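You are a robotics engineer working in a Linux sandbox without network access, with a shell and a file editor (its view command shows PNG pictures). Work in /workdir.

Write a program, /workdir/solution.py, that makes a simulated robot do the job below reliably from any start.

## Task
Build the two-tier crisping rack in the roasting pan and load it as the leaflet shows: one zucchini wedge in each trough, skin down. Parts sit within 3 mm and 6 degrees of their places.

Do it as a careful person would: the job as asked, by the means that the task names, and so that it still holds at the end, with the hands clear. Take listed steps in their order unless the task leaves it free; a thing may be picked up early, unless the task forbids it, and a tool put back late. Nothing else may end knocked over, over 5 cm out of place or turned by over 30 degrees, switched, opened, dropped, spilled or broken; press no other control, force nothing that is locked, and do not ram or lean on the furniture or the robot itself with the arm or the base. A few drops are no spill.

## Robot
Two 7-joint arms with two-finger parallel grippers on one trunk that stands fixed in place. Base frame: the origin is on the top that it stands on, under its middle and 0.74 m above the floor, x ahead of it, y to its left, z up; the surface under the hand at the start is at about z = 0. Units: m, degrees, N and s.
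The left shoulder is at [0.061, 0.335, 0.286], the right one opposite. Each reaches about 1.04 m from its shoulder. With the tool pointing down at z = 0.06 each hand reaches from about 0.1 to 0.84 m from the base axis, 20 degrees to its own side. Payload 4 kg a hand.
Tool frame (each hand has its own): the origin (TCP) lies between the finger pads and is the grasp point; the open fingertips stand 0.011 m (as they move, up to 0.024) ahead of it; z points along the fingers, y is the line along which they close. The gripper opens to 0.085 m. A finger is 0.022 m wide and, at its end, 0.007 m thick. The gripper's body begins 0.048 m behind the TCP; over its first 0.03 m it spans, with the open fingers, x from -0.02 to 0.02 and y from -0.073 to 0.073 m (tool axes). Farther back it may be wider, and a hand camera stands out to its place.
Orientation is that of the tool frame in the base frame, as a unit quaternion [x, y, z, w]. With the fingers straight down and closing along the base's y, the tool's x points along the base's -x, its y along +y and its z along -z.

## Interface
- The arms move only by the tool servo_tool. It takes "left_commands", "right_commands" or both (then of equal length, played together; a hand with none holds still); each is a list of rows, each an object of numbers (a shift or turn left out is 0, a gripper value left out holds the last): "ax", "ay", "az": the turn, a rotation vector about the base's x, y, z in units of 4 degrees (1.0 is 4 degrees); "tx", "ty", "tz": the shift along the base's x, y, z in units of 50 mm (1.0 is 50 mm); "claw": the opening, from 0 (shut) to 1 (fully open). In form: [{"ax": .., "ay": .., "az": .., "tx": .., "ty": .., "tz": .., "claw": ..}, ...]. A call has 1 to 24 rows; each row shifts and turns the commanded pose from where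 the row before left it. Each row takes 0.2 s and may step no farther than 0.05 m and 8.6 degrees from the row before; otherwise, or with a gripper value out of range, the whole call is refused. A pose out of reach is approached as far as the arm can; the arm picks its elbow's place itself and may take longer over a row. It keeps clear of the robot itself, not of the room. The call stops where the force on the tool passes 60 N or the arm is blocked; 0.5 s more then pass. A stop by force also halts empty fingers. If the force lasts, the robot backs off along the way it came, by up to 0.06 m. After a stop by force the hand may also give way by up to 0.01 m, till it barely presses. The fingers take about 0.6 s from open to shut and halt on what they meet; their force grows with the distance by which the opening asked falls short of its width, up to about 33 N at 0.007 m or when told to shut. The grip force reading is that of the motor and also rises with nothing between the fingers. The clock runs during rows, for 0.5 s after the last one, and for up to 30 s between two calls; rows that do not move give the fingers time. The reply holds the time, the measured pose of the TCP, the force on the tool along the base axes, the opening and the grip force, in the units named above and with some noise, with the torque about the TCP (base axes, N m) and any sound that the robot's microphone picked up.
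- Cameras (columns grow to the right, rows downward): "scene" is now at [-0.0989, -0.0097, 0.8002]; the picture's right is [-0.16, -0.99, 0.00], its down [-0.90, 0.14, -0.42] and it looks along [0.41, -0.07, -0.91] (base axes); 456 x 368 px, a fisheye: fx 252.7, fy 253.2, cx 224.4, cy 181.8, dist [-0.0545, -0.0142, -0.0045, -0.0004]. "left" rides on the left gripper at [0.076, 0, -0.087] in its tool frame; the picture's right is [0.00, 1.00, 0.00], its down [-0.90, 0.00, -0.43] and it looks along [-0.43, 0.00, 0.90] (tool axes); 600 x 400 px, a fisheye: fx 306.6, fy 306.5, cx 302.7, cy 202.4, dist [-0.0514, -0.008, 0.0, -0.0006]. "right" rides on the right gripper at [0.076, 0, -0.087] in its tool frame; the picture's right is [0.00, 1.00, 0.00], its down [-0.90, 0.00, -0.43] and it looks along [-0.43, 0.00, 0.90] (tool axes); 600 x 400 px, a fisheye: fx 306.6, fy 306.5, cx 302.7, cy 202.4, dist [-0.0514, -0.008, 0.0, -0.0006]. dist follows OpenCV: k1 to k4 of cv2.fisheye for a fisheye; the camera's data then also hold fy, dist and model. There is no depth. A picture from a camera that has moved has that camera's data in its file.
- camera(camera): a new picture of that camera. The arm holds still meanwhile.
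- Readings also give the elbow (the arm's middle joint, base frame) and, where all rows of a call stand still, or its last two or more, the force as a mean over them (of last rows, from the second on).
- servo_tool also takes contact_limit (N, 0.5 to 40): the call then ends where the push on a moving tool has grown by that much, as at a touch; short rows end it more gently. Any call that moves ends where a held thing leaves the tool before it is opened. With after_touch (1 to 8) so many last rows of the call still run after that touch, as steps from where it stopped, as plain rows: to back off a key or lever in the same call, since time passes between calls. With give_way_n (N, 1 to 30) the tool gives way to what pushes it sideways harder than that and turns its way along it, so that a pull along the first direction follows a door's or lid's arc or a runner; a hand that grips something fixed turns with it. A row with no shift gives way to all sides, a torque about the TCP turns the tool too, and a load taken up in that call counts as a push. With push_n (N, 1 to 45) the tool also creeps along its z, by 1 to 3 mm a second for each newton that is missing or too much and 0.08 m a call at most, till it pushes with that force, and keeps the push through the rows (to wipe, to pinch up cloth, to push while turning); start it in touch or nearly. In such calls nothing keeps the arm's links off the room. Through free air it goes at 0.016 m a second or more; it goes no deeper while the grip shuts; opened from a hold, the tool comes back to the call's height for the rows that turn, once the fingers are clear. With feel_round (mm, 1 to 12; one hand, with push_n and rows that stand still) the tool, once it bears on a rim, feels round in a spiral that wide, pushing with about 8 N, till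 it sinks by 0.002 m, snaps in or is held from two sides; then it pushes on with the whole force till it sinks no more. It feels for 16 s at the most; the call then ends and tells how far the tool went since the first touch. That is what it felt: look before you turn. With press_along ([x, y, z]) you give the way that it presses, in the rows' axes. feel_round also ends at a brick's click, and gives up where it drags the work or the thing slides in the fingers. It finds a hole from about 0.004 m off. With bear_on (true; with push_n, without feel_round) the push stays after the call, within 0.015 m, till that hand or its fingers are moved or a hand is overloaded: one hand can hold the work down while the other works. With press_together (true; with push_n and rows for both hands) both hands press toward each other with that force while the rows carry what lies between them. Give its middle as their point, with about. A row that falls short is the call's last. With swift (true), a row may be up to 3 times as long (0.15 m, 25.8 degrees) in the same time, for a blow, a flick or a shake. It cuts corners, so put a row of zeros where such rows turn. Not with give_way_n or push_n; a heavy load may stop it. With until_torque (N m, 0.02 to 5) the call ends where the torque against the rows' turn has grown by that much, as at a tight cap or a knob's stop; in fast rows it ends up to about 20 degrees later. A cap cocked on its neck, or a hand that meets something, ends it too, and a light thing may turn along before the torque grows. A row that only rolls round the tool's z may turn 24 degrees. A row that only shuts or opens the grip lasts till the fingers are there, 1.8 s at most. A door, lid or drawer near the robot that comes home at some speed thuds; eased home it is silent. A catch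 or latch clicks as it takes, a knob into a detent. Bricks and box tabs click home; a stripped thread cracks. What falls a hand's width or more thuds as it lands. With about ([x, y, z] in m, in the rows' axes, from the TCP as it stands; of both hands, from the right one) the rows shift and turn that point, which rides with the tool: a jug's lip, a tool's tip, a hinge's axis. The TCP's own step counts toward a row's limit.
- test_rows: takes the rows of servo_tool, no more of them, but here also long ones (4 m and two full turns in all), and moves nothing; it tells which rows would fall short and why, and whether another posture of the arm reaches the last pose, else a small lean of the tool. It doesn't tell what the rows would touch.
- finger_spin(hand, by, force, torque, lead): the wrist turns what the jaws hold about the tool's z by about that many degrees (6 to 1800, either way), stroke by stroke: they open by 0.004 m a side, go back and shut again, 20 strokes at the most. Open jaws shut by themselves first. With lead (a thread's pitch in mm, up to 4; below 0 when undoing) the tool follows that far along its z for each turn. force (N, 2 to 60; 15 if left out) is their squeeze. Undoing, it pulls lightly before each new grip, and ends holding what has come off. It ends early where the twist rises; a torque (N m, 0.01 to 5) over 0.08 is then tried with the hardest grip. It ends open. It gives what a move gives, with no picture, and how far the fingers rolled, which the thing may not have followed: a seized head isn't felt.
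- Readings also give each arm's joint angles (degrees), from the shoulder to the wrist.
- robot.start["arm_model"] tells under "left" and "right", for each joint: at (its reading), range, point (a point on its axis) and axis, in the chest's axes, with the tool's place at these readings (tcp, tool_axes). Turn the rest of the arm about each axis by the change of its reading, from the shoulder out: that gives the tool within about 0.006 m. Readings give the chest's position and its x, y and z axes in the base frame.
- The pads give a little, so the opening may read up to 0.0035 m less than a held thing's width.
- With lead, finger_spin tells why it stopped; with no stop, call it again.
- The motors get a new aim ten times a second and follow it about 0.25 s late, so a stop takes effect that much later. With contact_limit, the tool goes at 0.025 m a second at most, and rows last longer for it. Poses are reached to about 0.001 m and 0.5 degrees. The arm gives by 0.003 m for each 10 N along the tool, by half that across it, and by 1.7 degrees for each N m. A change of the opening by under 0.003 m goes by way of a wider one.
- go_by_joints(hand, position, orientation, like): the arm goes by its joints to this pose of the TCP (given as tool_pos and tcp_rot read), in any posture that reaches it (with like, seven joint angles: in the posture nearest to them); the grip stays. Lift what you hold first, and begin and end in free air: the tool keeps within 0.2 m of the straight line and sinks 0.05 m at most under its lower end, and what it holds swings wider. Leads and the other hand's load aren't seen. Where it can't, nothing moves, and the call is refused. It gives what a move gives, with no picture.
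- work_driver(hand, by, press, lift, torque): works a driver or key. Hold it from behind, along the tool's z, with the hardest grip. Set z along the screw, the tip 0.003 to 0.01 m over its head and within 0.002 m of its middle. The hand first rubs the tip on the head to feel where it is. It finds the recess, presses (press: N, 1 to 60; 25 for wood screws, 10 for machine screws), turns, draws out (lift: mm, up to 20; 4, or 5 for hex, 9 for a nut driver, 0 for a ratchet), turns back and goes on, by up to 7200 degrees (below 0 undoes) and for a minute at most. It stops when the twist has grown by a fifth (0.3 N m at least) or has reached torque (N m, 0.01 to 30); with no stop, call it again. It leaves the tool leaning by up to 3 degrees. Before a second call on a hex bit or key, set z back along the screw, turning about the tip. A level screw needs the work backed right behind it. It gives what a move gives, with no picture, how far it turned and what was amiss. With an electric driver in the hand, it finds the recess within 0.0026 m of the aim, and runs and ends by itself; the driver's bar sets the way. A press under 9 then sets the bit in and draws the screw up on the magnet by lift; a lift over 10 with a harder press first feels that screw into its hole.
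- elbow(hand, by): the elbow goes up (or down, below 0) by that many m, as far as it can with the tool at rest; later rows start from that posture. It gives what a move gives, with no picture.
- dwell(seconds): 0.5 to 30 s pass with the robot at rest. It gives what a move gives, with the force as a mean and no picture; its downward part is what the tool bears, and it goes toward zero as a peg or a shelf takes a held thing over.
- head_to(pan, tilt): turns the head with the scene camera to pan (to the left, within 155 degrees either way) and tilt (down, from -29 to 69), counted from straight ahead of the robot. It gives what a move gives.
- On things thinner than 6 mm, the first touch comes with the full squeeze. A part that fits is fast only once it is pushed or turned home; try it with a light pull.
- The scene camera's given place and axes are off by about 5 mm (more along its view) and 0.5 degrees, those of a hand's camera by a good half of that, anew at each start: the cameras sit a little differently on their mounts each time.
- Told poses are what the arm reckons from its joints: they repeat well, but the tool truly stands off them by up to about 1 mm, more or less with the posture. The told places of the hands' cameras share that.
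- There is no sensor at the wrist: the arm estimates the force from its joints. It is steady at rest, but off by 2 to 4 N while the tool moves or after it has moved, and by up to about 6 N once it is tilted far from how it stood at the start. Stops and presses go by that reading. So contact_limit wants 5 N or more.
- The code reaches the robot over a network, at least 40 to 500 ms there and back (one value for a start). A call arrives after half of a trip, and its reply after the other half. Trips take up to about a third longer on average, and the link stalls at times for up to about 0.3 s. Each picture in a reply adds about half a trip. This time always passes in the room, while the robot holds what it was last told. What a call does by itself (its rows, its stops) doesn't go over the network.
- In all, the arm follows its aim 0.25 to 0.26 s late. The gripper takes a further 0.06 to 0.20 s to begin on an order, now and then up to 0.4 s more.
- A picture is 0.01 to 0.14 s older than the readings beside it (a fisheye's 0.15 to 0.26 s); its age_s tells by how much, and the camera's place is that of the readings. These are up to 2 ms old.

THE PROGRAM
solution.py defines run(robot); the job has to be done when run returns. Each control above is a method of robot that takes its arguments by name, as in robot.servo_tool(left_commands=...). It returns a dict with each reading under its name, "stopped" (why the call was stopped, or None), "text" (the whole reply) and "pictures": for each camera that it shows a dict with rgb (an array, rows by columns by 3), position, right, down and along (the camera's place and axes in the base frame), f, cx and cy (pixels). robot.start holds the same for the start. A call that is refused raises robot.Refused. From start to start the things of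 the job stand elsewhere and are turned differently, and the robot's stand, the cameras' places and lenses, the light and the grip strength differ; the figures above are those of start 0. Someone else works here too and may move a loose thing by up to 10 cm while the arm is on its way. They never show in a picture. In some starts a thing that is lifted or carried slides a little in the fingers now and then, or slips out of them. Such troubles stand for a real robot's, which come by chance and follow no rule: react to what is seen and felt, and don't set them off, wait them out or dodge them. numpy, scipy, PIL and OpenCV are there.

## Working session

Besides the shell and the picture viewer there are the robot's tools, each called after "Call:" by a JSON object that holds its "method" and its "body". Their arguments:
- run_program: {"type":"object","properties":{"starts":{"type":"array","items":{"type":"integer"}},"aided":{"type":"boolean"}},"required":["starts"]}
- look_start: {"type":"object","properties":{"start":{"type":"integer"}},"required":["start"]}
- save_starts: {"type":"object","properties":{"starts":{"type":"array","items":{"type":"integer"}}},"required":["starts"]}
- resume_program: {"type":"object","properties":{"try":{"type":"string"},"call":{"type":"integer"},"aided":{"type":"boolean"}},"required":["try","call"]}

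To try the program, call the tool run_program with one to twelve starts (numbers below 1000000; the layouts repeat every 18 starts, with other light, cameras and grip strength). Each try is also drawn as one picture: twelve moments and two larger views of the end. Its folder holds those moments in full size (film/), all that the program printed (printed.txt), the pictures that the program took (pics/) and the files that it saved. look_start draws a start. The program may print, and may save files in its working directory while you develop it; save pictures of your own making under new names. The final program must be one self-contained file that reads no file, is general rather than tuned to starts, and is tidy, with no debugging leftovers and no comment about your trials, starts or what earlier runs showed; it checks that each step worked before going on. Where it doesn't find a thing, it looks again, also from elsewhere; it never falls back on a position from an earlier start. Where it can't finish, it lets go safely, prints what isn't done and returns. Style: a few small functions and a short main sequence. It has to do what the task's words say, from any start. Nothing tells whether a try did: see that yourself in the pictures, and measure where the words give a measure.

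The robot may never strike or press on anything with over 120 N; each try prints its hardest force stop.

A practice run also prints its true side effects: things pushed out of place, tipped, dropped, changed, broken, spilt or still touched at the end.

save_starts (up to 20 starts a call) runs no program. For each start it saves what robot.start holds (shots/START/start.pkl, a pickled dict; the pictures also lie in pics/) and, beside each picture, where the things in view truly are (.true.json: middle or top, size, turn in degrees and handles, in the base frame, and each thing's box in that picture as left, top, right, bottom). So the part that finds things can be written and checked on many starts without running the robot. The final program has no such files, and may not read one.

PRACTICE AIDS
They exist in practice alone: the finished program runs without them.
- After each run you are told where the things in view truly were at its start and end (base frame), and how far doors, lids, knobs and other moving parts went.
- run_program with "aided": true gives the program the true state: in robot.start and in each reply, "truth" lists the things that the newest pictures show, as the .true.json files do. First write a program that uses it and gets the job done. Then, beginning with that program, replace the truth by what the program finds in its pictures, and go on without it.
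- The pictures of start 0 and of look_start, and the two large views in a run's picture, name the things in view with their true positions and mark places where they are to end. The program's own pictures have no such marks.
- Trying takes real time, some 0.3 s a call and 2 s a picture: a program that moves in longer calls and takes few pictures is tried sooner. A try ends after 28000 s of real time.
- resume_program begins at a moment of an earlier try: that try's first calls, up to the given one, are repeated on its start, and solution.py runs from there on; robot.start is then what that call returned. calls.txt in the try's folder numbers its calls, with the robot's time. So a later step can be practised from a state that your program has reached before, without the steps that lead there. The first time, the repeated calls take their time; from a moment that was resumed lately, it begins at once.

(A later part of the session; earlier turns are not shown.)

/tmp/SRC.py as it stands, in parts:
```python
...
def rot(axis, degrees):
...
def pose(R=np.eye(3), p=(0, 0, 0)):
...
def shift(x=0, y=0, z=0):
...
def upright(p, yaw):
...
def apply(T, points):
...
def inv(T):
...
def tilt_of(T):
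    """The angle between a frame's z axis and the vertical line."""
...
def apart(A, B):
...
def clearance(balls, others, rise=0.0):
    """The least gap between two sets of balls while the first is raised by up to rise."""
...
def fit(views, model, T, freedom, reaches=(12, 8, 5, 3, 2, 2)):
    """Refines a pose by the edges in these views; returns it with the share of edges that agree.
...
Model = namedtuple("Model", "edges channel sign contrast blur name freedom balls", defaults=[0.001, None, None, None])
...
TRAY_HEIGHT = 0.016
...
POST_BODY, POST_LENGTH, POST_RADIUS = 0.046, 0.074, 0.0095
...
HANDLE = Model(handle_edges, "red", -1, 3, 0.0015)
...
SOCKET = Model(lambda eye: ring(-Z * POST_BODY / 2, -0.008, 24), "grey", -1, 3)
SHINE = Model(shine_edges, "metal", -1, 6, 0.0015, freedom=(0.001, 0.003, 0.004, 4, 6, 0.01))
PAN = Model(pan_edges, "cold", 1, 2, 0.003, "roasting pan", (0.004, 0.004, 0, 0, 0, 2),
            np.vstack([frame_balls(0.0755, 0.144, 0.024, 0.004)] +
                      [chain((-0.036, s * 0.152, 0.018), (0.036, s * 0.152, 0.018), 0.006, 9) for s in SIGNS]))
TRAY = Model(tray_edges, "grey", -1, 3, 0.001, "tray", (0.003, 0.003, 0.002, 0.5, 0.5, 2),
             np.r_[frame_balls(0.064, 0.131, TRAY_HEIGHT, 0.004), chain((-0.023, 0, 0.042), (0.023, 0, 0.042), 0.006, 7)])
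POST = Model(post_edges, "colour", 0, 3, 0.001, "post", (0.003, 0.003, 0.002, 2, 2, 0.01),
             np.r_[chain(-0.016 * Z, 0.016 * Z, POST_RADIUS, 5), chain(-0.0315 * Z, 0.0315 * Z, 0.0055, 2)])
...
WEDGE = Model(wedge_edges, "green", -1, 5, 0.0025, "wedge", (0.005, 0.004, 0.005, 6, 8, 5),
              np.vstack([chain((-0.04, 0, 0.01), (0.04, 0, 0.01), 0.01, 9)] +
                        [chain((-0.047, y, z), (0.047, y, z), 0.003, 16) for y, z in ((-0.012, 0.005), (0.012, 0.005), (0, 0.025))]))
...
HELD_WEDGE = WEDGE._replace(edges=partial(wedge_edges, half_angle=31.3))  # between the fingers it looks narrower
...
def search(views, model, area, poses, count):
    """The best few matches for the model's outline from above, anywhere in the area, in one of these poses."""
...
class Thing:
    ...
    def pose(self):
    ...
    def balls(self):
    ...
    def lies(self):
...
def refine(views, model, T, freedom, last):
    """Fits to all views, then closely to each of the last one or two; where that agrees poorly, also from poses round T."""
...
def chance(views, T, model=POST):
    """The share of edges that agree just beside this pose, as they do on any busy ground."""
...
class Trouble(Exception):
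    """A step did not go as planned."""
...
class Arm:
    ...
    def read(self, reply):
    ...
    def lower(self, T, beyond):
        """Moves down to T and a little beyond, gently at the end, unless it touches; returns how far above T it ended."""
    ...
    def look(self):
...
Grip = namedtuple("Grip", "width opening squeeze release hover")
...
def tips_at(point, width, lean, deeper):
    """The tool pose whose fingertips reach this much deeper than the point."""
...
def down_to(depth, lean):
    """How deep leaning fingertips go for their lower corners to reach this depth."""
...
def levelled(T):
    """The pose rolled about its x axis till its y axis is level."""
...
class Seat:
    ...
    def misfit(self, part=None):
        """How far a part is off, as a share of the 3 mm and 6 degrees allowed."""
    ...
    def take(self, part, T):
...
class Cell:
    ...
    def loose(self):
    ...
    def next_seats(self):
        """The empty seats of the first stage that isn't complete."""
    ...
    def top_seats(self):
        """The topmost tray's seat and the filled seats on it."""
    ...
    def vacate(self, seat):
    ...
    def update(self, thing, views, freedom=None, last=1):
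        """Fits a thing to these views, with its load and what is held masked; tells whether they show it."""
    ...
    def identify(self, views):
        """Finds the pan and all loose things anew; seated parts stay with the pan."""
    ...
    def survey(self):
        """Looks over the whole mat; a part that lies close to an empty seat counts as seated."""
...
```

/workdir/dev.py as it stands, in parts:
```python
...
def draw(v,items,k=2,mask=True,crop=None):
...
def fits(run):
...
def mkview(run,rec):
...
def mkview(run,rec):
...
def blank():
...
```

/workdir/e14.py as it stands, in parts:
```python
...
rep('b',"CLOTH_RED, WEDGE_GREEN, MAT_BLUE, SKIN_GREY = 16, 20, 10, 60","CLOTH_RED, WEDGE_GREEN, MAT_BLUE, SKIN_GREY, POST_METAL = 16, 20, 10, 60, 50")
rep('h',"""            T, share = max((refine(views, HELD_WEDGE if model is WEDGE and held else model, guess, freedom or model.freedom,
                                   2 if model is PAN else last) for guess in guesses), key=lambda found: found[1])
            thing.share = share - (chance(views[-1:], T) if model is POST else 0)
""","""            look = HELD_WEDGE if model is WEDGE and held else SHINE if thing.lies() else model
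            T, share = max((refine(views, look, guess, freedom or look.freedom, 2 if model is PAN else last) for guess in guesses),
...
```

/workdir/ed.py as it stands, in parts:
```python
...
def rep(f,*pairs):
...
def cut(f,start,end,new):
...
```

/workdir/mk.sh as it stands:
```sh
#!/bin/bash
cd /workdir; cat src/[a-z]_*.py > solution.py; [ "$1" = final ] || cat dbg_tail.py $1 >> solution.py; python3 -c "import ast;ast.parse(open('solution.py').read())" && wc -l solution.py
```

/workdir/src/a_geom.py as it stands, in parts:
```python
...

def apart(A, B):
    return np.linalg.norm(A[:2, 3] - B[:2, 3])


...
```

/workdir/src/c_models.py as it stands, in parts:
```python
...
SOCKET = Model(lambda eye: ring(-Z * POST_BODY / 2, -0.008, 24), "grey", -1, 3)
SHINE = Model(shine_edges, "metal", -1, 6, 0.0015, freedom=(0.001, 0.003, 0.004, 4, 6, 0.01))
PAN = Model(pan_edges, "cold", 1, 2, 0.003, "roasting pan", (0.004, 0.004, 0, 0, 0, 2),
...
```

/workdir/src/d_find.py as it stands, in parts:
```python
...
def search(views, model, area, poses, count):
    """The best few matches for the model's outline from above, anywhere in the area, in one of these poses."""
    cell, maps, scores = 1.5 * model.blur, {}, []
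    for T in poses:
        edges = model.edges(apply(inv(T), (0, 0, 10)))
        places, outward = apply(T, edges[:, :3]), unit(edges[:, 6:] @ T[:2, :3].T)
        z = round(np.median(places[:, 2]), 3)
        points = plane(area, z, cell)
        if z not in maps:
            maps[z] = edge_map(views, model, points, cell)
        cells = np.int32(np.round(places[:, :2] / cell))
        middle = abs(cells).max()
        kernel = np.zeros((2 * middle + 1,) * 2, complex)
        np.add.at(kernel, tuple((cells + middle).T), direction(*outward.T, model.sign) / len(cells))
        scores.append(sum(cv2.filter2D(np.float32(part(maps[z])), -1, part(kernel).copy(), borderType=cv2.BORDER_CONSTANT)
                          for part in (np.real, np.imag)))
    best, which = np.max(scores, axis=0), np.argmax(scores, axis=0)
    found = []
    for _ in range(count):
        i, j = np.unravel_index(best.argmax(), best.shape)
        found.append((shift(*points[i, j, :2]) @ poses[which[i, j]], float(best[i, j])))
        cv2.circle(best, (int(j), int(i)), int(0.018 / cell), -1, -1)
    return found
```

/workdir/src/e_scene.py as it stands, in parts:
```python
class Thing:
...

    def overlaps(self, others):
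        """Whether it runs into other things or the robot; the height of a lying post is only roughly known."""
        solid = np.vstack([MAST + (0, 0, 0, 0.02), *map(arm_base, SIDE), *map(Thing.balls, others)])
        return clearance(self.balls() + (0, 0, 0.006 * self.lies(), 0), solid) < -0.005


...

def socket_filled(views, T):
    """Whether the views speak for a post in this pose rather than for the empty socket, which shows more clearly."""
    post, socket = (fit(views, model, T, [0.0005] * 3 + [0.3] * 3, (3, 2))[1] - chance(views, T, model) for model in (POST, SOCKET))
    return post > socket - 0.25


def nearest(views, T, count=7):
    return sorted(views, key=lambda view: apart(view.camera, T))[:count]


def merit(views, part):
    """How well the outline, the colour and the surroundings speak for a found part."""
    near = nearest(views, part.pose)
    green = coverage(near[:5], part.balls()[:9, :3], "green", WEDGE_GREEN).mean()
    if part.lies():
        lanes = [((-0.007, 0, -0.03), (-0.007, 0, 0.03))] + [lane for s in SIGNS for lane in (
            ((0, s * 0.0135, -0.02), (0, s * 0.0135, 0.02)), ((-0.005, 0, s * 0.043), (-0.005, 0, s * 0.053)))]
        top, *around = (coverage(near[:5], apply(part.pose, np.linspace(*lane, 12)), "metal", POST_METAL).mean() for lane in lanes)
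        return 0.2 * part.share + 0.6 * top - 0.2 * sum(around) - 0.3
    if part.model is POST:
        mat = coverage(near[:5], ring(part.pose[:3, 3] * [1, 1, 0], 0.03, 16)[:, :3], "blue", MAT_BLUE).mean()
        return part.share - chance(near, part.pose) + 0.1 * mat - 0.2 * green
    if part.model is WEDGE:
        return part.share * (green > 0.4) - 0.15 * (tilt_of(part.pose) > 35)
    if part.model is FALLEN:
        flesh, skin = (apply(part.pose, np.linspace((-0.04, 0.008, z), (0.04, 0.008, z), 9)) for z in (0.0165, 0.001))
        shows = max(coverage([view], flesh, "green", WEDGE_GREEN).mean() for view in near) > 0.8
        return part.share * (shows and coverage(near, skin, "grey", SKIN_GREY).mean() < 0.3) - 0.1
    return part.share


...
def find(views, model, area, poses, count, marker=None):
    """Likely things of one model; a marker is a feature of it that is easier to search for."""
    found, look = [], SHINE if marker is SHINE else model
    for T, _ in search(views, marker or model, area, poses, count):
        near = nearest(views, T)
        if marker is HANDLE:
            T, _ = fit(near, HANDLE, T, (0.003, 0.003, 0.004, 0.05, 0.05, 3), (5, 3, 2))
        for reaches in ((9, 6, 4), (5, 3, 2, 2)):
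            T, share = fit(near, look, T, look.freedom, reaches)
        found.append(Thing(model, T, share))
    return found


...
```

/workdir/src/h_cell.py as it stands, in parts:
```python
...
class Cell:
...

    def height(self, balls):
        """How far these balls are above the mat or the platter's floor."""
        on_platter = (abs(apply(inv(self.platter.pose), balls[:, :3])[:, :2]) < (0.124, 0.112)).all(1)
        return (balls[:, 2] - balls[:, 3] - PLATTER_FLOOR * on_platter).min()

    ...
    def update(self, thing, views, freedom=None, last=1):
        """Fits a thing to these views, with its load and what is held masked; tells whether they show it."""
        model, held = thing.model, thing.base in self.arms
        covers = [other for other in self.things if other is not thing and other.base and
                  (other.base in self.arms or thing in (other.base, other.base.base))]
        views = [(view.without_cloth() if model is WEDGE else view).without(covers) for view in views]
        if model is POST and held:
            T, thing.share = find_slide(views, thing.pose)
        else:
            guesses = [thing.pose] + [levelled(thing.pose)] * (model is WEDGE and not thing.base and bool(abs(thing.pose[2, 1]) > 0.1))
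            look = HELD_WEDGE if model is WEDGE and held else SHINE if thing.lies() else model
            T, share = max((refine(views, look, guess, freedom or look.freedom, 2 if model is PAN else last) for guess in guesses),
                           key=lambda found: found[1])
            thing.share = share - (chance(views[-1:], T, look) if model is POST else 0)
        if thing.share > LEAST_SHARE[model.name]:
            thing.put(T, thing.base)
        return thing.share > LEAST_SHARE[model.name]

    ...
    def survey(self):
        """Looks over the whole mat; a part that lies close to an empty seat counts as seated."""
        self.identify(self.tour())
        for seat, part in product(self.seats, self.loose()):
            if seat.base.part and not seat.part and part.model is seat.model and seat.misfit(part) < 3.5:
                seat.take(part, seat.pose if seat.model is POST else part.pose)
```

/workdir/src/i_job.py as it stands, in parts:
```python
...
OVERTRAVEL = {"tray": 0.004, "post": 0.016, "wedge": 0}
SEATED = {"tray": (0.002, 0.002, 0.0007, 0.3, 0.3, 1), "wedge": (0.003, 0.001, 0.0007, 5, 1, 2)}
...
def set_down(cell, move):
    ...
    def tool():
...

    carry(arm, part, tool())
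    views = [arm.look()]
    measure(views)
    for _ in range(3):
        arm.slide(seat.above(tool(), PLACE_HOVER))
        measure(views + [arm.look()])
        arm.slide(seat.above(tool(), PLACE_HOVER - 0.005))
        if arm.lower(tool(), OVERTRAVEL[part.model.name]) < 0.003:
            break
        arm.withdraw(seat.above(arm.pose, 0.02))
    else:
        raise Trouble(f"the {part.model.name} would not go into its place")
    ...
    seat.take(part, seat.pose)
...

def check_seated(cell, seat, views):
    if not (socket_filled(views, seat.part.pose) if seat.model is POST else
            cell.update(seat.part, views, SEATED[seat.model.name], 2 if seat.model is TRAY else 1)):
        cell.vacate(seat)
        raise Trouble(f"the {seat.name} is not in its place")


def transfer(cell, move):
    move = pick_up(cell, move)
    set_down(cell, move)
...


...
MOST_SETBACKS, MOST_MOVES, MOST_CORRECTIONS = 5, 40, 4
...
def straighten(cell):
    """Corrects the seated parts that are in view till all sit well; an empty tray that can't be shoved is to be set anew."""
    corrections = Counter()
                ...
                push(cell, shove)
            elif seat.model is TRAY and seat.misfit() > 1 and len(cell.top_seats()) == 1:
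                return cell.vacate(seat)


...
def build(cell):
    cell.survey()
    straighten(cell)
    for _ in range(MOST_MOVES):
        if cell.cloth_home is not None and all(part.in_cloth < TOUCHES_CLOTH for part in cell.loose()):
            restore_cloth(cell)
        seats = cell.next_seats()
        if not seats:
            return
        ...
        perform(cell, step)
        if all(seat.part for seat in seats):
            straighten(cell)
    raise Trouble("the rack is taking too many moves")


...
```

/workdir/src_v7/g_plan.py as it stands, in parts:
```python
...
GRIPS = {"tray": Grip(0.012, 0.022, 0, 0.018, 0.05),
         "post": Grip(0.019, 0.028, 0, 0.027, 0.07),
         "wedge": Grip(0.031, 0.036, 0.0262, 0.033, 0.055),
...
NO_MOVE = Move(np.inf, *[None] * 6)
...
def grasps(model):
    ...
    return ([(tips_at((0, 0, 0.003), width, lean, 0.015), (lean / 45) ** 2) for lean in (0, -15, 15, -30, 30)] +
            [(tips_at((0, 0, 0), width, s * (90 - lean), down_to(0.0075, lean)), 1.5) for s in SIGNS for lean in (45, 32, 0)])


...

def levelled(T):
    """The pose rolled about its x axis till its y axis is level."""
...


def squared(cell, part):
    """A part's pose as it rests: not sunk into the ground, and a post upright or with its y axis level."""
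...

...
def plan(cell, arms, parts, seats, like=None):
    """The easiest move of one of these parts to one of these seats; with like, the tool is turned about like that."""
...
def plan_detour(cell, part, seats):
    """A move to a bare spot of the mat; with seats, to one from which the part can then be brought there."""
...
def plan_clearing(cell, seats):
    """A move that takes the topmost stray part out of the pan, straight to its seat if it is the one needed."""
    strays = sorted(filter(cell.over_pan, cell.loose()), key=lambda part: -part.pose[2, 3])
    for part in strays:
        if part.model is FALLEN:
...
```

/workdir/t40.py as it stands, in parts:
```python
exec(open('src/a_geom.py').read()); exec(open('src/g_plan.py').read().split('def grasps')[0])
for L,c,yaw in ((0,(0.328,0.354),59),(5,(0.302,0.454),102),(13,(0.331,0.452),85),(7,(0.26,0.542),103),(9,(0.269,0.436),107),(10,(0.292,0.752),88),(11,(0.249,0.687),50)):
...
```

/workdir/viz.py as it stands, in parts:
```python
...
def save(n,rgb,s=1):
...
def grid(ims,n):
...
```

```bash
cd /workdir && cat > t102.py <<'E'
from dev import *
def leans(views,T,look=POST):
    def score(S):
        P,s=fit(views,look,T@S,(0.001,0.001,0.0005,1.5,1.5,0.01),(4,3,2)); return s-chance(views,P,look),tilt_of(P),P
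    up=score(np.eye(4)); best=max((score(shift(z=-0.021)@pose(rot(rot(Z,a)@X,14))@shift(z=0.023)) for a in range(0,360,24)),key=lambda o:o[0])
    return up,best
ims=[]
for run in sys.argv[1:]:
  for f in fits(run):
    if f['name']=='tray' and f['after'][2,3]<0.02 and not f['held'] and f['freedom'] is not None and any(n=='post' and b for n,T,b in f['things']):
        V=[mkview(run,r) for r in f['views']]; out=[]
        for n,T,b in f['things']:
            if n=='post' and b:
                tr=min([t for v in V for t in v.truth if t['name']=='rack post'],key=lambda t:np.linalg.norm(T[:3,3]-t['centre']))
                up,best=leans(V,T); out.append('t%d: %.2f/%.2f(%.0f)'%(tr['tilt'],up[0],best[0],best[1]))
                if tr['tilt']>5 and len(ims)<6: ims+=[draw(v,[(POST,best[2])],k=2,crop=(T[:3,3],70)) for v in V]
        print(run,f['n'],' | '.join(out),flush=True)
if ims: save('a',grid(ims,3))
E
(python3 t102.py 057_start79 > /tmp/a.txt & python3 t102.py 054_start54 054_start55 054_start64 054_start68 050_start63 050_start65 050_start69 > /tmp/b.txt; wait); cat /tmp/a.txt /tmp/b.txt
```

```text
057_start79 496 t0: 0.33/0.20(14) | t0: 0.30/0.14(13) | t0: 0.36/0.14(14)
057_start79 524 t0: 0.35/0.13(14) | t0: 0.26/0.16(14) | t0: 0.26/0.16(13)
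057_start79 592 t0: 0.38/0.17(14) | t0: 0.25/0.25(13) | t0: 0.27/0.16(14) | t16: 0.15/0.27(14)
057_start79 623 t0: 0.37/0.13(14) | t0: 0.30/0.21(14) | t0: 0.26/0.22(14) | t16: 0.15/0.19(15)
057_start79 692 t0: 0.36/0.17(13) | t0: 0.30/0.21(14) | t0: 0.35/0.17(14)
057_start79 723 t0: 0.40/0.17(13) | t0: 0.21/0.15(14) | t0: 0.32/0.19(14)
057_start79 798 t0: 0.36/0.13(13) | t0: 0.36/0.24(14) | t0: 0.31/0.18(14) | t15: 0.10/0.49(15)
057_start79 879 t0: 0.39/0.11(14) | t0: 0.30/0.15(15) | t0: 0.31/0.19(14)
054_start54 390 t0: 0.28/0.18(14) | t0: 0.35/0.14(14) | t0: 0.35/0.14(14) | t0: 0.51/0.14(13)
054_start54 421 t0: 0.40/0.19(14) | t0: 0.40/0.19(13) | t0: 0.36/0.20(15) | t0: 0.48/0.14(14)
054_start54 452 t0: 0.32/0.13(14) | t0: 0.41/0.16(14) | t0: 0.26/0.13(15) | t0: 0.44/0.11(14)
054_start54 504 t0: 0.33/0.16(14) | t0: 0.39/0.13(14) | t0: 0.31/0.23(15) | t0: 0.42/0.16(14)
054_start54 554 t0: 0.33/0.17(14) | t0: 0.36/0.15(14) | t0: 0.31/0.14(14) | t0: 0.39/0.21(14)
054_start55 405 t0: 0.40/0.20(14) | t0: 0.26/0.22(15) | t0: 0.42/0.16(14) | t0: 0.39/0.10(15)
054_start55 436 t0: 0.40/0.23(14) | t0: 0.24/0.18(14) | t0: 0.37/0.22(15) | t0: 0.40/0.14(14)
054_start55 466 t0: 0.46/0.14(14) | t0: 0.28/0.14(14) | t0: 0.28/0.14(14) | t0: 0.40/0.16(13)
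054_start55 495 t0: 0.40/0.17(14) | t0: 0.39/0.16(14) | t0: 0.30/0.12(15) | t0: 0.39/0.09(14)
054_start64 586 t0: 0.27/0.11(14) | t0: 0.42/0.19(14) | t0: 0.40/0.20(13) | t0: 0.40/0.18(14)
054_start64 617 t0: 0.27/0.16(14) | t0: 0.36/0.16(14) | t0: 0.41/0.21(13) | t0: 0.36/0.25(14)
054_start64 650 t0: 0.37/0.13(14) | t0: 0.34/0.14(14) | t0: 0.47/0.15(14) | t0: 0.41/0.23(14)
054_start68 345 t0: 0.45/0.13(14) | t0: 0.38/0.19(14) | t0: 0.43/0.14(13) | t0: 0.35/0.16(14)
050_start63 490 t0: 0.39/0.18(13) | t0: 0.52/0.18(14) | t0: 0.30/0.12(13) | t0: 0.29/0.24(14)
050_start63 521 t0: 0.45/0.15(13) | t0: 0.41/0.19(13) | t0: 0.38/0.11(14) | t0: 0.36/0.20(14)
050_start65 402 t0: 0.46/0.16(14) | t0: 0.43/0.18(14) | t0: 0.36/0.18(14) | t0: 0.30/0.19(14)
050_start65 435 t0: 0.39/0.13(14) | t0: 0.39/0.17(13) | t0: 0.34/0.13(14) | t0: 0.44/0.12(13)
050_start69 582 t0: 0.43/0.15(13) | t0: 0.48/0.18(14) | t0: 0.36/0.19(14) | t0: 0.22/0.19(15)
050_start69 615 t0: 0.44/0.13(14) | t0: 0.45/0.19(15) | t0: 0.36/0.18(14) | t0: 0.25/0.13(14)
050_start69 669 t0: 0.46/0.23(14) | t0: 0.44/0.22(14) | t0: 0.42/0.25(14) | t0: 0.20/0.14(15)
050_start69 702 t0: 0.47/0.19(14) | t0: 0.43/0.19(14) | t0: 0.45/0.21(14) | t0: 0.22/0.12(14)
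```

View /workdir/v/a.png

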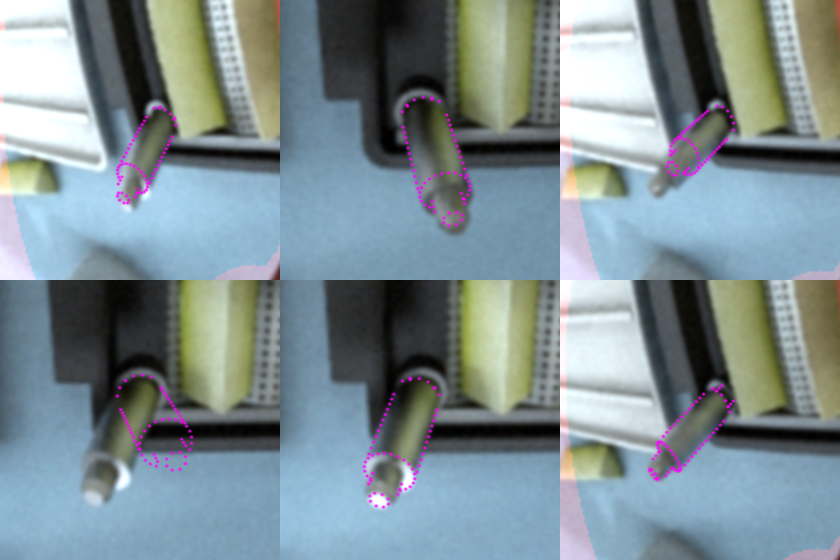

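```bash
cd /workdir && sed -i 's/shift(z=-0.021)@pose(rot(rot(Z,a)@X,14))@shift(z=0.023)) for a in range(0,360,24)/shift(z=-0.034)@pose(rot(rot(Z,a)@X,15.5))@shift(z=0.037)) for a in range(0,360,15)/' t102.py; (python3 t102.py 057_start79 > /tmp/a.txt & python3 t102.py 054_start55 050_start69 > /tmp/b.txt; wait); cat /tmp/a.txt /tmp/b.txt; cat > t103.py <<'E'
from dev import *
run='057_start79'
for f in fits(run):
    if f['name']=='post' and tilt_of(f['before'])>35 and not f['held']:
        V=[mkview(run,r) for r in f['views']]; tr=min([t for t in V[-1].truth if t['name']=='rack post'],key=lambda t:np.linalg.norm(f['before'][:3,3]-t['centre']))
        B=upright((*f['before'][:2,3],0.0095),np.degrees(np.arctan2(f['before'][1,2],f['before'][0,2])))@pose(rot(Y,90))
        print(f['n'],len(V),tr['centre'],tr['yaw'],tr['tilt'],'cam dist %.3f'%np.linalg.norm(V[-1].camera[:3,3]-tr['centre']))
        for M,fr in((POST,(0.002,0.003,0.003,3,2,0.01)),(POST,(0.0003,0.003,0.004,4,0.3,0.01)),(SHINE,(0.0003,0.003,0.004,4,0.3,0.01))):
            T,s=refine(V,M,B,fr,1); print('    ',M.channel,((T[:3,3]-tr['centre'])*1000).round(1),round(tilt_of(T),1),round(np.degrees(np.arctan2(T[1,2],T[0,2]))%90,1),'%.2f %.2f'%(s,chance(V[-1:],T,M)))
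E
python3 t103.py
```

```text
057_start79 496 t0: 0.33/0.18(15) | t0: 0.30/0.21(16) | t0: 0.36/0.12(16)
057_start79 524 t0: 0.35/0.17(16) | t0: 0.26/0.11(15) | t0: 0.26/0.15(16)
057_start79 592 t0: 0.38/0.17(15) | t0: 0.25/0.16(15) | t0: 0.27/0.19(16) | t16: 0.15/0.30(16)
057_start79 623 t0: 0.37/0.16(16) | t0: 0.30/0.15(15) | t0: 0.26/0.13(15) | t16: 0.15/0.44(15)
057_start79 692 t0: 0.36/0.14(15) | t0: 0.30/0.16(15) | t0: 0.35/0.13(16)
057_start79 723 t0: 0.40/0.14(15) | t0: 0.21/0.18(16) | t0: 0.32/0.21(15)
057_start79 798 t0: 0.36/0.14(15) | t0: 0.36/0.18(15) | t0: 0.31/0.17(15) | t15: 0.10/0.49(14)
057_start79 879 t0: 0.39/0.11(15) | t0: 0.30/0.17(15) | t0: 0.31/0.15(15)
054_start55 405 t0: 0.40/0.14(15) | t0: 0.26/0.22(16) | t0: 0.42/0.17(16) | t0: 0.39/0.19(15)
054_start55 436 t0: 0.40/0.19(16) | t0: 0.24/0.18(16) | t0: 0.37/0.13(15) | t0: 0.40/0.19(16)
054_start55 466 t0: 0.46/0.25(16) | t0: 0.28/0.19(15) | t0: 0.28/0.13(15) | t0: 0.40/0.21(17)
054_start55 495 t0: 0.40/0.13(15) | t0: 0.39/0.24(16) | t0: 0.30/0.14(16) | t0: 0.39/0.26(17)
050_start69 582 t0: 0.43/0.18(16) | t0: 0.48/0.14(15) | t0: 0.36/0.17(15) | t0: 0.22/0.17(15)
050_start69 615 t0: 0.44/0.21(16) | t0: 0.45/0.14(17) | t0: 0.36/0.15(15) | t0: 0.25/0.18(15)
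050_start69 669 t0: 0.46/0.23(17) | t0: 0.44/0.14(16) | t0: 0.42/0.15(15) | t0: 0.20/0.15(15)
050_start69 702 t0: 0.47/0.25(17) | t0: 0.43/0.12(16) | t0: 0.45/0.18(15) | t0: 0.22/0.20(15)
292 1 [0.189, -0.057, 0.01] 79.0 90 cam dist 0.318
     colour [ 0.5 -0.8 -0.4] 89.7 79.6 0.82 0.34
     colour [ 0.5 -0.8 -0.5] 90.0 79.6 0.81 0.36
     metal [-2.7 -3.  -0.5] 90.0 78.4 0.52 0.09
378 1 [0.189, -0.057, 0.01] 79.0 90 cam dist 0.320
     colour [ 0.2  0.3 -0.9] 85.9 78.8 0.77 0.32
     colour [-0.7 -4.  -0.5] 90.0 76.7 0.54 0.39
     metal [-3.  -1.2 -0.5] 90.0 77.9 0.48 0.15
382 2 [0.189, -0.057, 0.01] 79.0 90 cam dist 0.194
     colour [ 0.2  0.2 -0.8] 89.9 78.8 0.70 0.29
     colour [ 0.3  0.1 -0.5] 90.0 78.8 0.70 0.29
     metal [-2.6 -0.1 -0.5] 90.0 79.1 0.57 0.09
530 1 [0.189, -0.058, 0.009] 78.0 90 cam dist 0.319
     colour [-1.4 -0.7 -0. ] 89.8 76.0 0.74 0.41
     colour [-1.6 -0.6  0.5] 90.0 76.0 0.70 0.42
     metal [1.7 0.1 0.5] 90.0 75.1 0.29 0.11
534 2 [0.189, -0.058, 0.009] 78.0 90 cam dist 0.192
     colour [-0.5 -0.4  0. ] 89.9 78.1 0.82 0.33
     colour [-0.6 -0.3  0.5] 90.0 78.1 0.83 0.32
     metal [-0.1 -2.7  0.5] 90.0 77.0 0.43 0.02
557 1 [0.099, -0.056, 0.009] -120.0 90 cam dist 0.346
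     colour [-1.7 -0.1  0.9] 89.5 60.1 0.87 0.34
     colour [-1.9 -0.   0.5] 90.0 60.2 0.87 0.35
     metal [0.5 0.7 0.5] 90.0 59.4 0.61 0.15
561 2 [0.099, -0.056, 0.009] -120.0 90 cam dist 0.204
     colour [-0.1  0.1  0.9] 89.9 60.4 0.94 0.31
     colour [-0.1  0.2  0.5] 90.0 60.6 0.95 0.30
     metal [0.1 0.1 0.5] 90.0 61.8 0.55 0.06
```

```bash
cd /workdir && cat > e20.py <<'E'
from ed import *
cut('e','def socket_filled','def nearest','''def find_in_socket(views, T):
    """The pose of the post that belongs at T, upright or jammed aslant; None if the empty socket shows instead."""
    def match(model, start, play):
        found, share = fit(views, model, start, [play / 1500] * 3 + [play] * 3, (4, 3, 2))
        return share - chance(views, found, model), found

    (post, _), (socket, _) = match(POST, T, 0.7), match(SOCKET, T, 0.7)
    leans = (shift(z=-0.034) @ pose(rot(rot(Z, yaw) @ X, 15.5)) @ shift(z=POST_LENGTH / 2) for yaw in range(0, 360, 15))
    aslant, leaning = max((match(POST, T @ lean, 1.5) for lean in leans), key=lambda found: found[0])
    if aslant > max(post + 0.1, 0.27):
        return leaning
    return T if post > socket - 0.25 else None


''')
rep('e',"""    found, look = [], SHINE if marker is SHINE else model
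""","""    found = []
""","""            T, _ = fit(near, HANDLE, T, (0.003, 0.003, 0.004, 0.05, 0.05, 3), (5, 3, 2))
        for reaches in ((9, 6, 4), (5, 3, 2, 2)):
            T, share = fit(near, look, T, look.freedom, reaches)
""","""            T, _ = fit(near, HANDLE, T, (0.003, 0.003, 0.004, 0.05, 0.05, 3), (5, 3, 2))
        if marker is SHINE:
            T, _ = fit(near, SHINE, T, (0.002, 0.003, 0.004, 4, 8, 0.01), (9, 6, 4, 3))
        for reaches in ((9, 6, 4), (5, 3, 2, 2)):
            T, share = fit(near, model, T, model.freedom, reaches)
""","        return 0.2 * part.share + 0.6 * top - 0.2 * sum(around) - 0.3\n","        return 0.5 * (part.share - chance(near, part.pose)) + 0.6 * top - 0.2 * sum(around) - 0.32\n")
rep('c','SHINE = Model(shine_edges, "metal", -1, 6, 0.0015, freedom=(0.001, 0.003, 0.004, 4, 6, 0.01))','SHINE = Model(shine_edges, "metal", -1, 6, 0.0015)')
rep('h',"""            look = HELD_WEDGE if model is WEDGE and held else SHINE if thing.lies() else model
            T, share = max((refine(views, look, guess, freedom or look.freedom, 2 if model is PAN else last) for guess in guesses),
                           key=lambda found: found[1])
            thing.share = share - (chance(views[-1:], T, look) if model is POST else 0)
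""","""            T, share = max((refine(views, HELD_WEDGE if model is WEDGE and held else model, guess, freedom or model.freedom,
                                   2 if model is PAN else last) for guess in guesses), key=lambda found: found[1])
            thing.share = share - (chance(views[-1:], T) if model is POST else 0)
""","seat.take(part, seat.pose if seat.model is POST else part.pose)","seat.take(part, part.pose if seat.model is TRAY else seat.pose)",
"""    def height(self, balls):""","""    def strays(self):
        \"\"\"Loose parts in the pan, topmost first.\"\"\"
        return sorted(filter(self.over_pan, self.loose()), key=lambda part: -part.pose[2, 3])

    def height(self, balls):""")
rep('g',"    strays = sorted(filter(cell.over_pan, cell.loose()), key=lambda part: -part.pose[2, 3])\n","    strays = cell.strays()\n",
"""    if part.model is POST:
        return upright(T[:3, 3], 0) if tilt_of(T) < 30 else levelled(T @ pose(rot(Y, -90))) @ pose(rot(Y, 90))
    return T
""","""    if part.lies():
        return levelled(T @ pose(rot(Y, -90))) @ pose(rot(Y, 90))
    return upright(T[:3, 3], 0) if part.model is POST and tilt_of(T) < 5 else T
""","""            [(tips_at((0, 0, 0), width, s * (90 - lean), down_to(0.0075, lean)), 1.5) for s in SIGNS for lean in (45, 32, 0)])""",
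"""            [(tips_at((0, 0, 0), width, s * (90 - lean), down_to(depth, lean)), cost)
             for s in SIGNS for lean in (45, 32, 0) for depth, cost in ((0.0075, 1.5), (0.003, 3))])""",
'"post": Grip(0.019, 0.028, 0, 0.027, 0.07)','"post": Grip(0.019, 0.026, 0, 0.026, 0.07)')
rep('i',"""        if arm.lower(tool(), OVERTRAVEL[part.model.name]) < 0.003:""","""        if arm.lower(tool(), OVERTRAVEL[part.model.name]) < (0.003 if guide else 0.012):""")
cut('i','def check_seated','def transfer','''def check_seated(cell, seat, views):
    if seat.model is POST and (T := find_in_socket(views, seat.pose)) is not None:
        seat.take(seat.part, T)
    elif seat.model is POST or not cell.update(seat.part, views, SEATED[seat.model.name], 2 if seat.model is TRAY else 1):
        cell.vacate(seat)
        raise Trouble(f"the {seat.name} is not in its place")


''')
rep('i',"""all sit well; an empty tray that can't be shoved is to be set anew.""","""all sit well; an unloaded one that can't be shoved is to be set anew.""",
"""            elif seat.model is TRAY and seat.misfit() > 1 and len(cell.top_seats()) == 1:
""","""            elif seat.misfit() > 1 and not any(other.part for other in cell.seats if other.base is seat):
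""","""    cell.survey()
    straighten(cell)
    for _ in range(MOST_MOVES):
""","""    cell.survey()
    due = True
    for _ in range(MOST_MOVES):
        if due and not cell.strays():
            straighten(cell)
            due = False
""","""        if all(seat.part for seat in seats):
            straighten(cell)
""","""        due = due or all(seat.part for seat in seats)
""")
E
python3 e20.py; sed -n '/^def build/,/^def attempt/p' src/i_job.py;  (python3 t97.py 056_start79:-1 055_start79:-1 057_start79:1 054_start68 2>&1 > /tmp/a.txt &  python3 t97.py 054_start79:1 054_start79:2 013_start3 054_start64 > /tmp/b.txt; wait); cat /tmp/a.txt /tmp/b.txt | grep -v "missed.*0.04"
```

```text
def build(cell):
    cell.survey()
    due = True
    for _ in range(MOST_MOVES):
        if due and not cell.strays():
            straighten(cell)
            due = False
        if cell.cloth_home is not None and all(part.in_cloth < TOUCHES_CLOTH for part in cell.loose()):
            restore_cloth(cell)
        seats = cell.next_seats()
        if not seats:
            return
        step = plan_next(cell, seats)
        if cell.cloth_home is None and step.part.in_cloth >= TOUCHES_CLOTH:
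            cell.cloth_home = heap_middle(cell.cloth, step.part.pose[:2, 3])
        perform(cell, step)
        due = due or all(seat.part for seat in seats)
    raise Trouble("the rack is taking too many moves")


def attempt(step, cell):
056_start79 -1 L7 27s 0.42(2) 0.38(2) L0.20(8) L0.20(3) | false [('0.18', [0.26, -0.51, 0.05]), ('0.17', [0.67, 0.38, 0.05])]
055_start79 -1 L7 27s L0.24(2) | false [('0.19', [0.22, -0.46, 0.04]), ('0.16', [0.22, -0.48, 0.04])]
   missed [0.2755 0.1151 0.0316] 0.19189933873947823 []
057_start79 1 L7 28s 0.45(2) 0.44(2) 0.43(2) | false [('0.20', [0.67, 0.38, 0.05]), ('0.19', [0.67, 0.36, 0.05])]
   missed [ 0.1862 -0.0619  0.008 ] -0.006158497249002193 []
054_start68 0 L14 25s 0.62(1) 0.61(1) 0.60(1) 0.52(1) | false [('0.19', [0.27, -0.16, 0.04]), ('0.15', [0.22, -0.34, 0.04])]
054_start79 1 L7 28s L0.29(10) | false [('L0.15', [0.27, 0.01, 0.02]), ('0.12', [0.26, -0.52, 0.05])]
054_start79 2 L7 29s L0.28(8) | false [('L0.13', [0.27, 0.13, 0.01]), ('0.12', [0.26, -0.47, 0.03])]
013_start3 0 L3 24s 0.71(2) 0.53(2) 0.50(1) L0.25(3) | false [('0.18', [0.26, -0.51, 0.04]), ('0.13', [0.27, -0.47, 0.03])]
054_start64 0 L10 24s 0.62(1) 0.55(1) 0.49(2) 0.48(2) | false [('0.19', [0.22, -0.24, 0.04]), ('0.15', [0.26, -0.31, 0.05])]
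```

```bash
cd /workdir && cat > e21.py <<'E'
from ed import *
rep('e',"""    found = []
    for T, _ in search(views, marker""","""    found, look = [], SHINE if marker is SHINE else model
    for T, _ in search(views, marker""","""        if marker is SHINE:
            T, _ = fit(near, SHINE, T, (0.002, 0.003, 0.004, 4, 8, 0.01), (9, 6, 4, 3))
""","","T, share = fit(near, model, T, model.freedom, reaches)","T, share = fit(near, look, T, look.freedom, reaches)",
"0.5 * (part.share - chance(near, part.pose)) + 0.6 * top - 0.2 * sum(around) - 0.32","0.2 * part.share + 0.6 * top - 0.2 * sum(around) - 0.26",
"""    def overlaps(self, others):""","""    def guesses(self):
        \"\"\"Poses to start a fit from: a loose wedge may lie flatter than it seemed, a lying post a little to the side.\"\"\"
        T = self.pose
        if self.lies():
            return [T @ shift(0, y, z) for y, z in ((0, 0), (-0.003, 0), (0.003, 0), (0, -0.003), (0, 0.003))]
        return [T, levelled(T)] if self.model is WEDGE and not self.base and abs(T[2, 1]) > 0.1 else [T]

    def overlaps(self, others):""",
"""        return clearance(self.balls() + (0, 0, 0.006 * self.lies(), 0), solid) < -0.005
""","""        sunk = self.lies() and any((abs(apply(inv(other.pose), self.pose[:3, 3])) < (0.06, 0.125, TRAY_HEIGHT)).all()
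                                   for other in others if other.model is TRAY)
        return sunk or clearance(self.balls() + (0, 0, 0.006 * self.lies(), 0), solid) < -0.005
""")
rep('c','SHINE = Model(shine_edges, "metal", -1, 6, 0.0015)','SHINE = Model(shine_edges, "metal", -1, 6, 0.0015, freedom=(0.001, 0.003, 0.004, 4, 6, 0.01))')
rep('h',"""            guesses = [thing.pose] + [levelled(thing.pose)] * (model is WEDGE and not thing.base and bool(abs(thing.pose[2, 1]) > 0.1))
""","","for guess in guesses), key","for guess in thing.guesses()), key")
s=open('src/g_plan.py').read(); i=s.index('def levelled'); j=s.index('def squared'); f=s[i:j]
open('src/g_plan.py','w').write(s[:i]+s[j:]); rep('a','def apart(',f+'def apart(')
rep('i',"elif seat.misfit() > 1 and not any(","elif seat.model is not WEDGE and seat.misfit() > 1 and not any(","an unloaded one that can't","an empty tray or a post that can't")
E
python3 e21.py;  (python3 t97.py 056_start79:-1 055_start79:-1 057_start79:1  2>&1 > /tmp/a.txt &  python3 t97.py 054_start79:1 013_start3 054_start64 > /tmp/b.txt; wait); cat /tmp/a.txt /tmp/b.txt | grep -v "missed.*0.04"; cat > t104.py <<'E'
from dev import *
for run in ('055_start79','056_start79','054_start79'):
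    sv=[f for f in fits(run) if f['name']=='survey'][-1]; V=[mkview(run,r) for r in sv['views']]
    c=blank(); c.right_edge,c.left_edge=sv['edges']; c.tours=2
    c.identify(V)
    for seat, part in product(c.seats, c.loose()):
        if seat.base.part and not seat.part and part.model is seat.model and seat.misfit(part) < 3.5: seat.take(part, part.pose if seat.model is TRAY else seat.pose)
    seats=c.next_seats(); print(run,[s.name for s in seats],[(p.model.name,p.pose[:3,3].round(3).tolist()) for p in c.strays()])
    for p in c.loose():
        if p.lies() or p in c.strays():
            t=time.time(); m=plan(c,c.arms,[p],c.stages[2]) if p.model is POST else NO_MOVE; d=plan_detour(c,p,None); print('  ',p.model.name,p.pose[:3,3],'direct %.1f detour %.1f'%(m.cost,d.cost),'%.0fs'%(time.time()-t))
E
python3 t104.py
```

```text
056_start79 -1 L7 23s L0.45(1) 0.42(2) 0.38(2) L0.30(3) | false [('0.18', [0.26, -0.51, 0.05]), ('0.17', [0.67, 0.38, 0.05])]
055_start79 -1 L7 21s L0.33(2) L0.29(7) | false [('0.19', [0.22, -0.46, 0.04]), ('0.16', [0.22, -0.48, 0.04])]
057_start79 1 L7 19s 0.45(2) 0.44(2) 0.43(2) L0.39(3) | false [('0.20', [0.67, 0.38, 0.05]), ('0.19', [0.67, 0.36, 0.05])]
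054_start79 1 L7 23s L0.48(3) | false [('0.12', [0.26, -0.52, 0.05]), ('0.12', [0.26, -0.47, 0.03])]
013_start3 0 L3 19s 0.71(2) 0.53(2) 0.50(1) L0.43(2) | false [('0.18', [0.26, -0.51, 0.04]), ('0.13', [0.27, -0.47, 0.03])]
054_start64 0 L10 17s 0.62(1) 0.55(1) 0.49(2) 0.48(2) | false [('0.19', [0.22, -0.24, 0.04]), ('0.15', [0.26, -0.31, 0.05])]
055_start79 ['wedge on the lower tray'] [('post', [0.276, 0.118, 0.032]), ('post', [0.256, -0.034, 0.021]), ('wedge', [0.28, 0.14, 0.02])]
   wedge [0.2801 0.1401 0.02  ] direct inf detour inf 28s
   post [0.2756 0.1179 0.0321] direct 7.7 detour 7.2 2s
   post [ 0.2556 -0.034   0.0214] direct inf detour inf 16s
056_start79 ['post', 'post', 'post', 'post'] []
   post [ 0.119  -0.0406  0.0099] direct inf detour 6.2 1s
   post [ 0.0785 -0.0734  0.0092] direct 3.5 detour 3.8 1s
054_start79 ['post', 'post'] []
   post [ 0.1564 -0.3193  0.0142] direct 2.8 detour 2.5 1s
```

```bash
cd /workdir && ./mk.sh && cp -r src src_v8
```

```text
1876 solution.py
```

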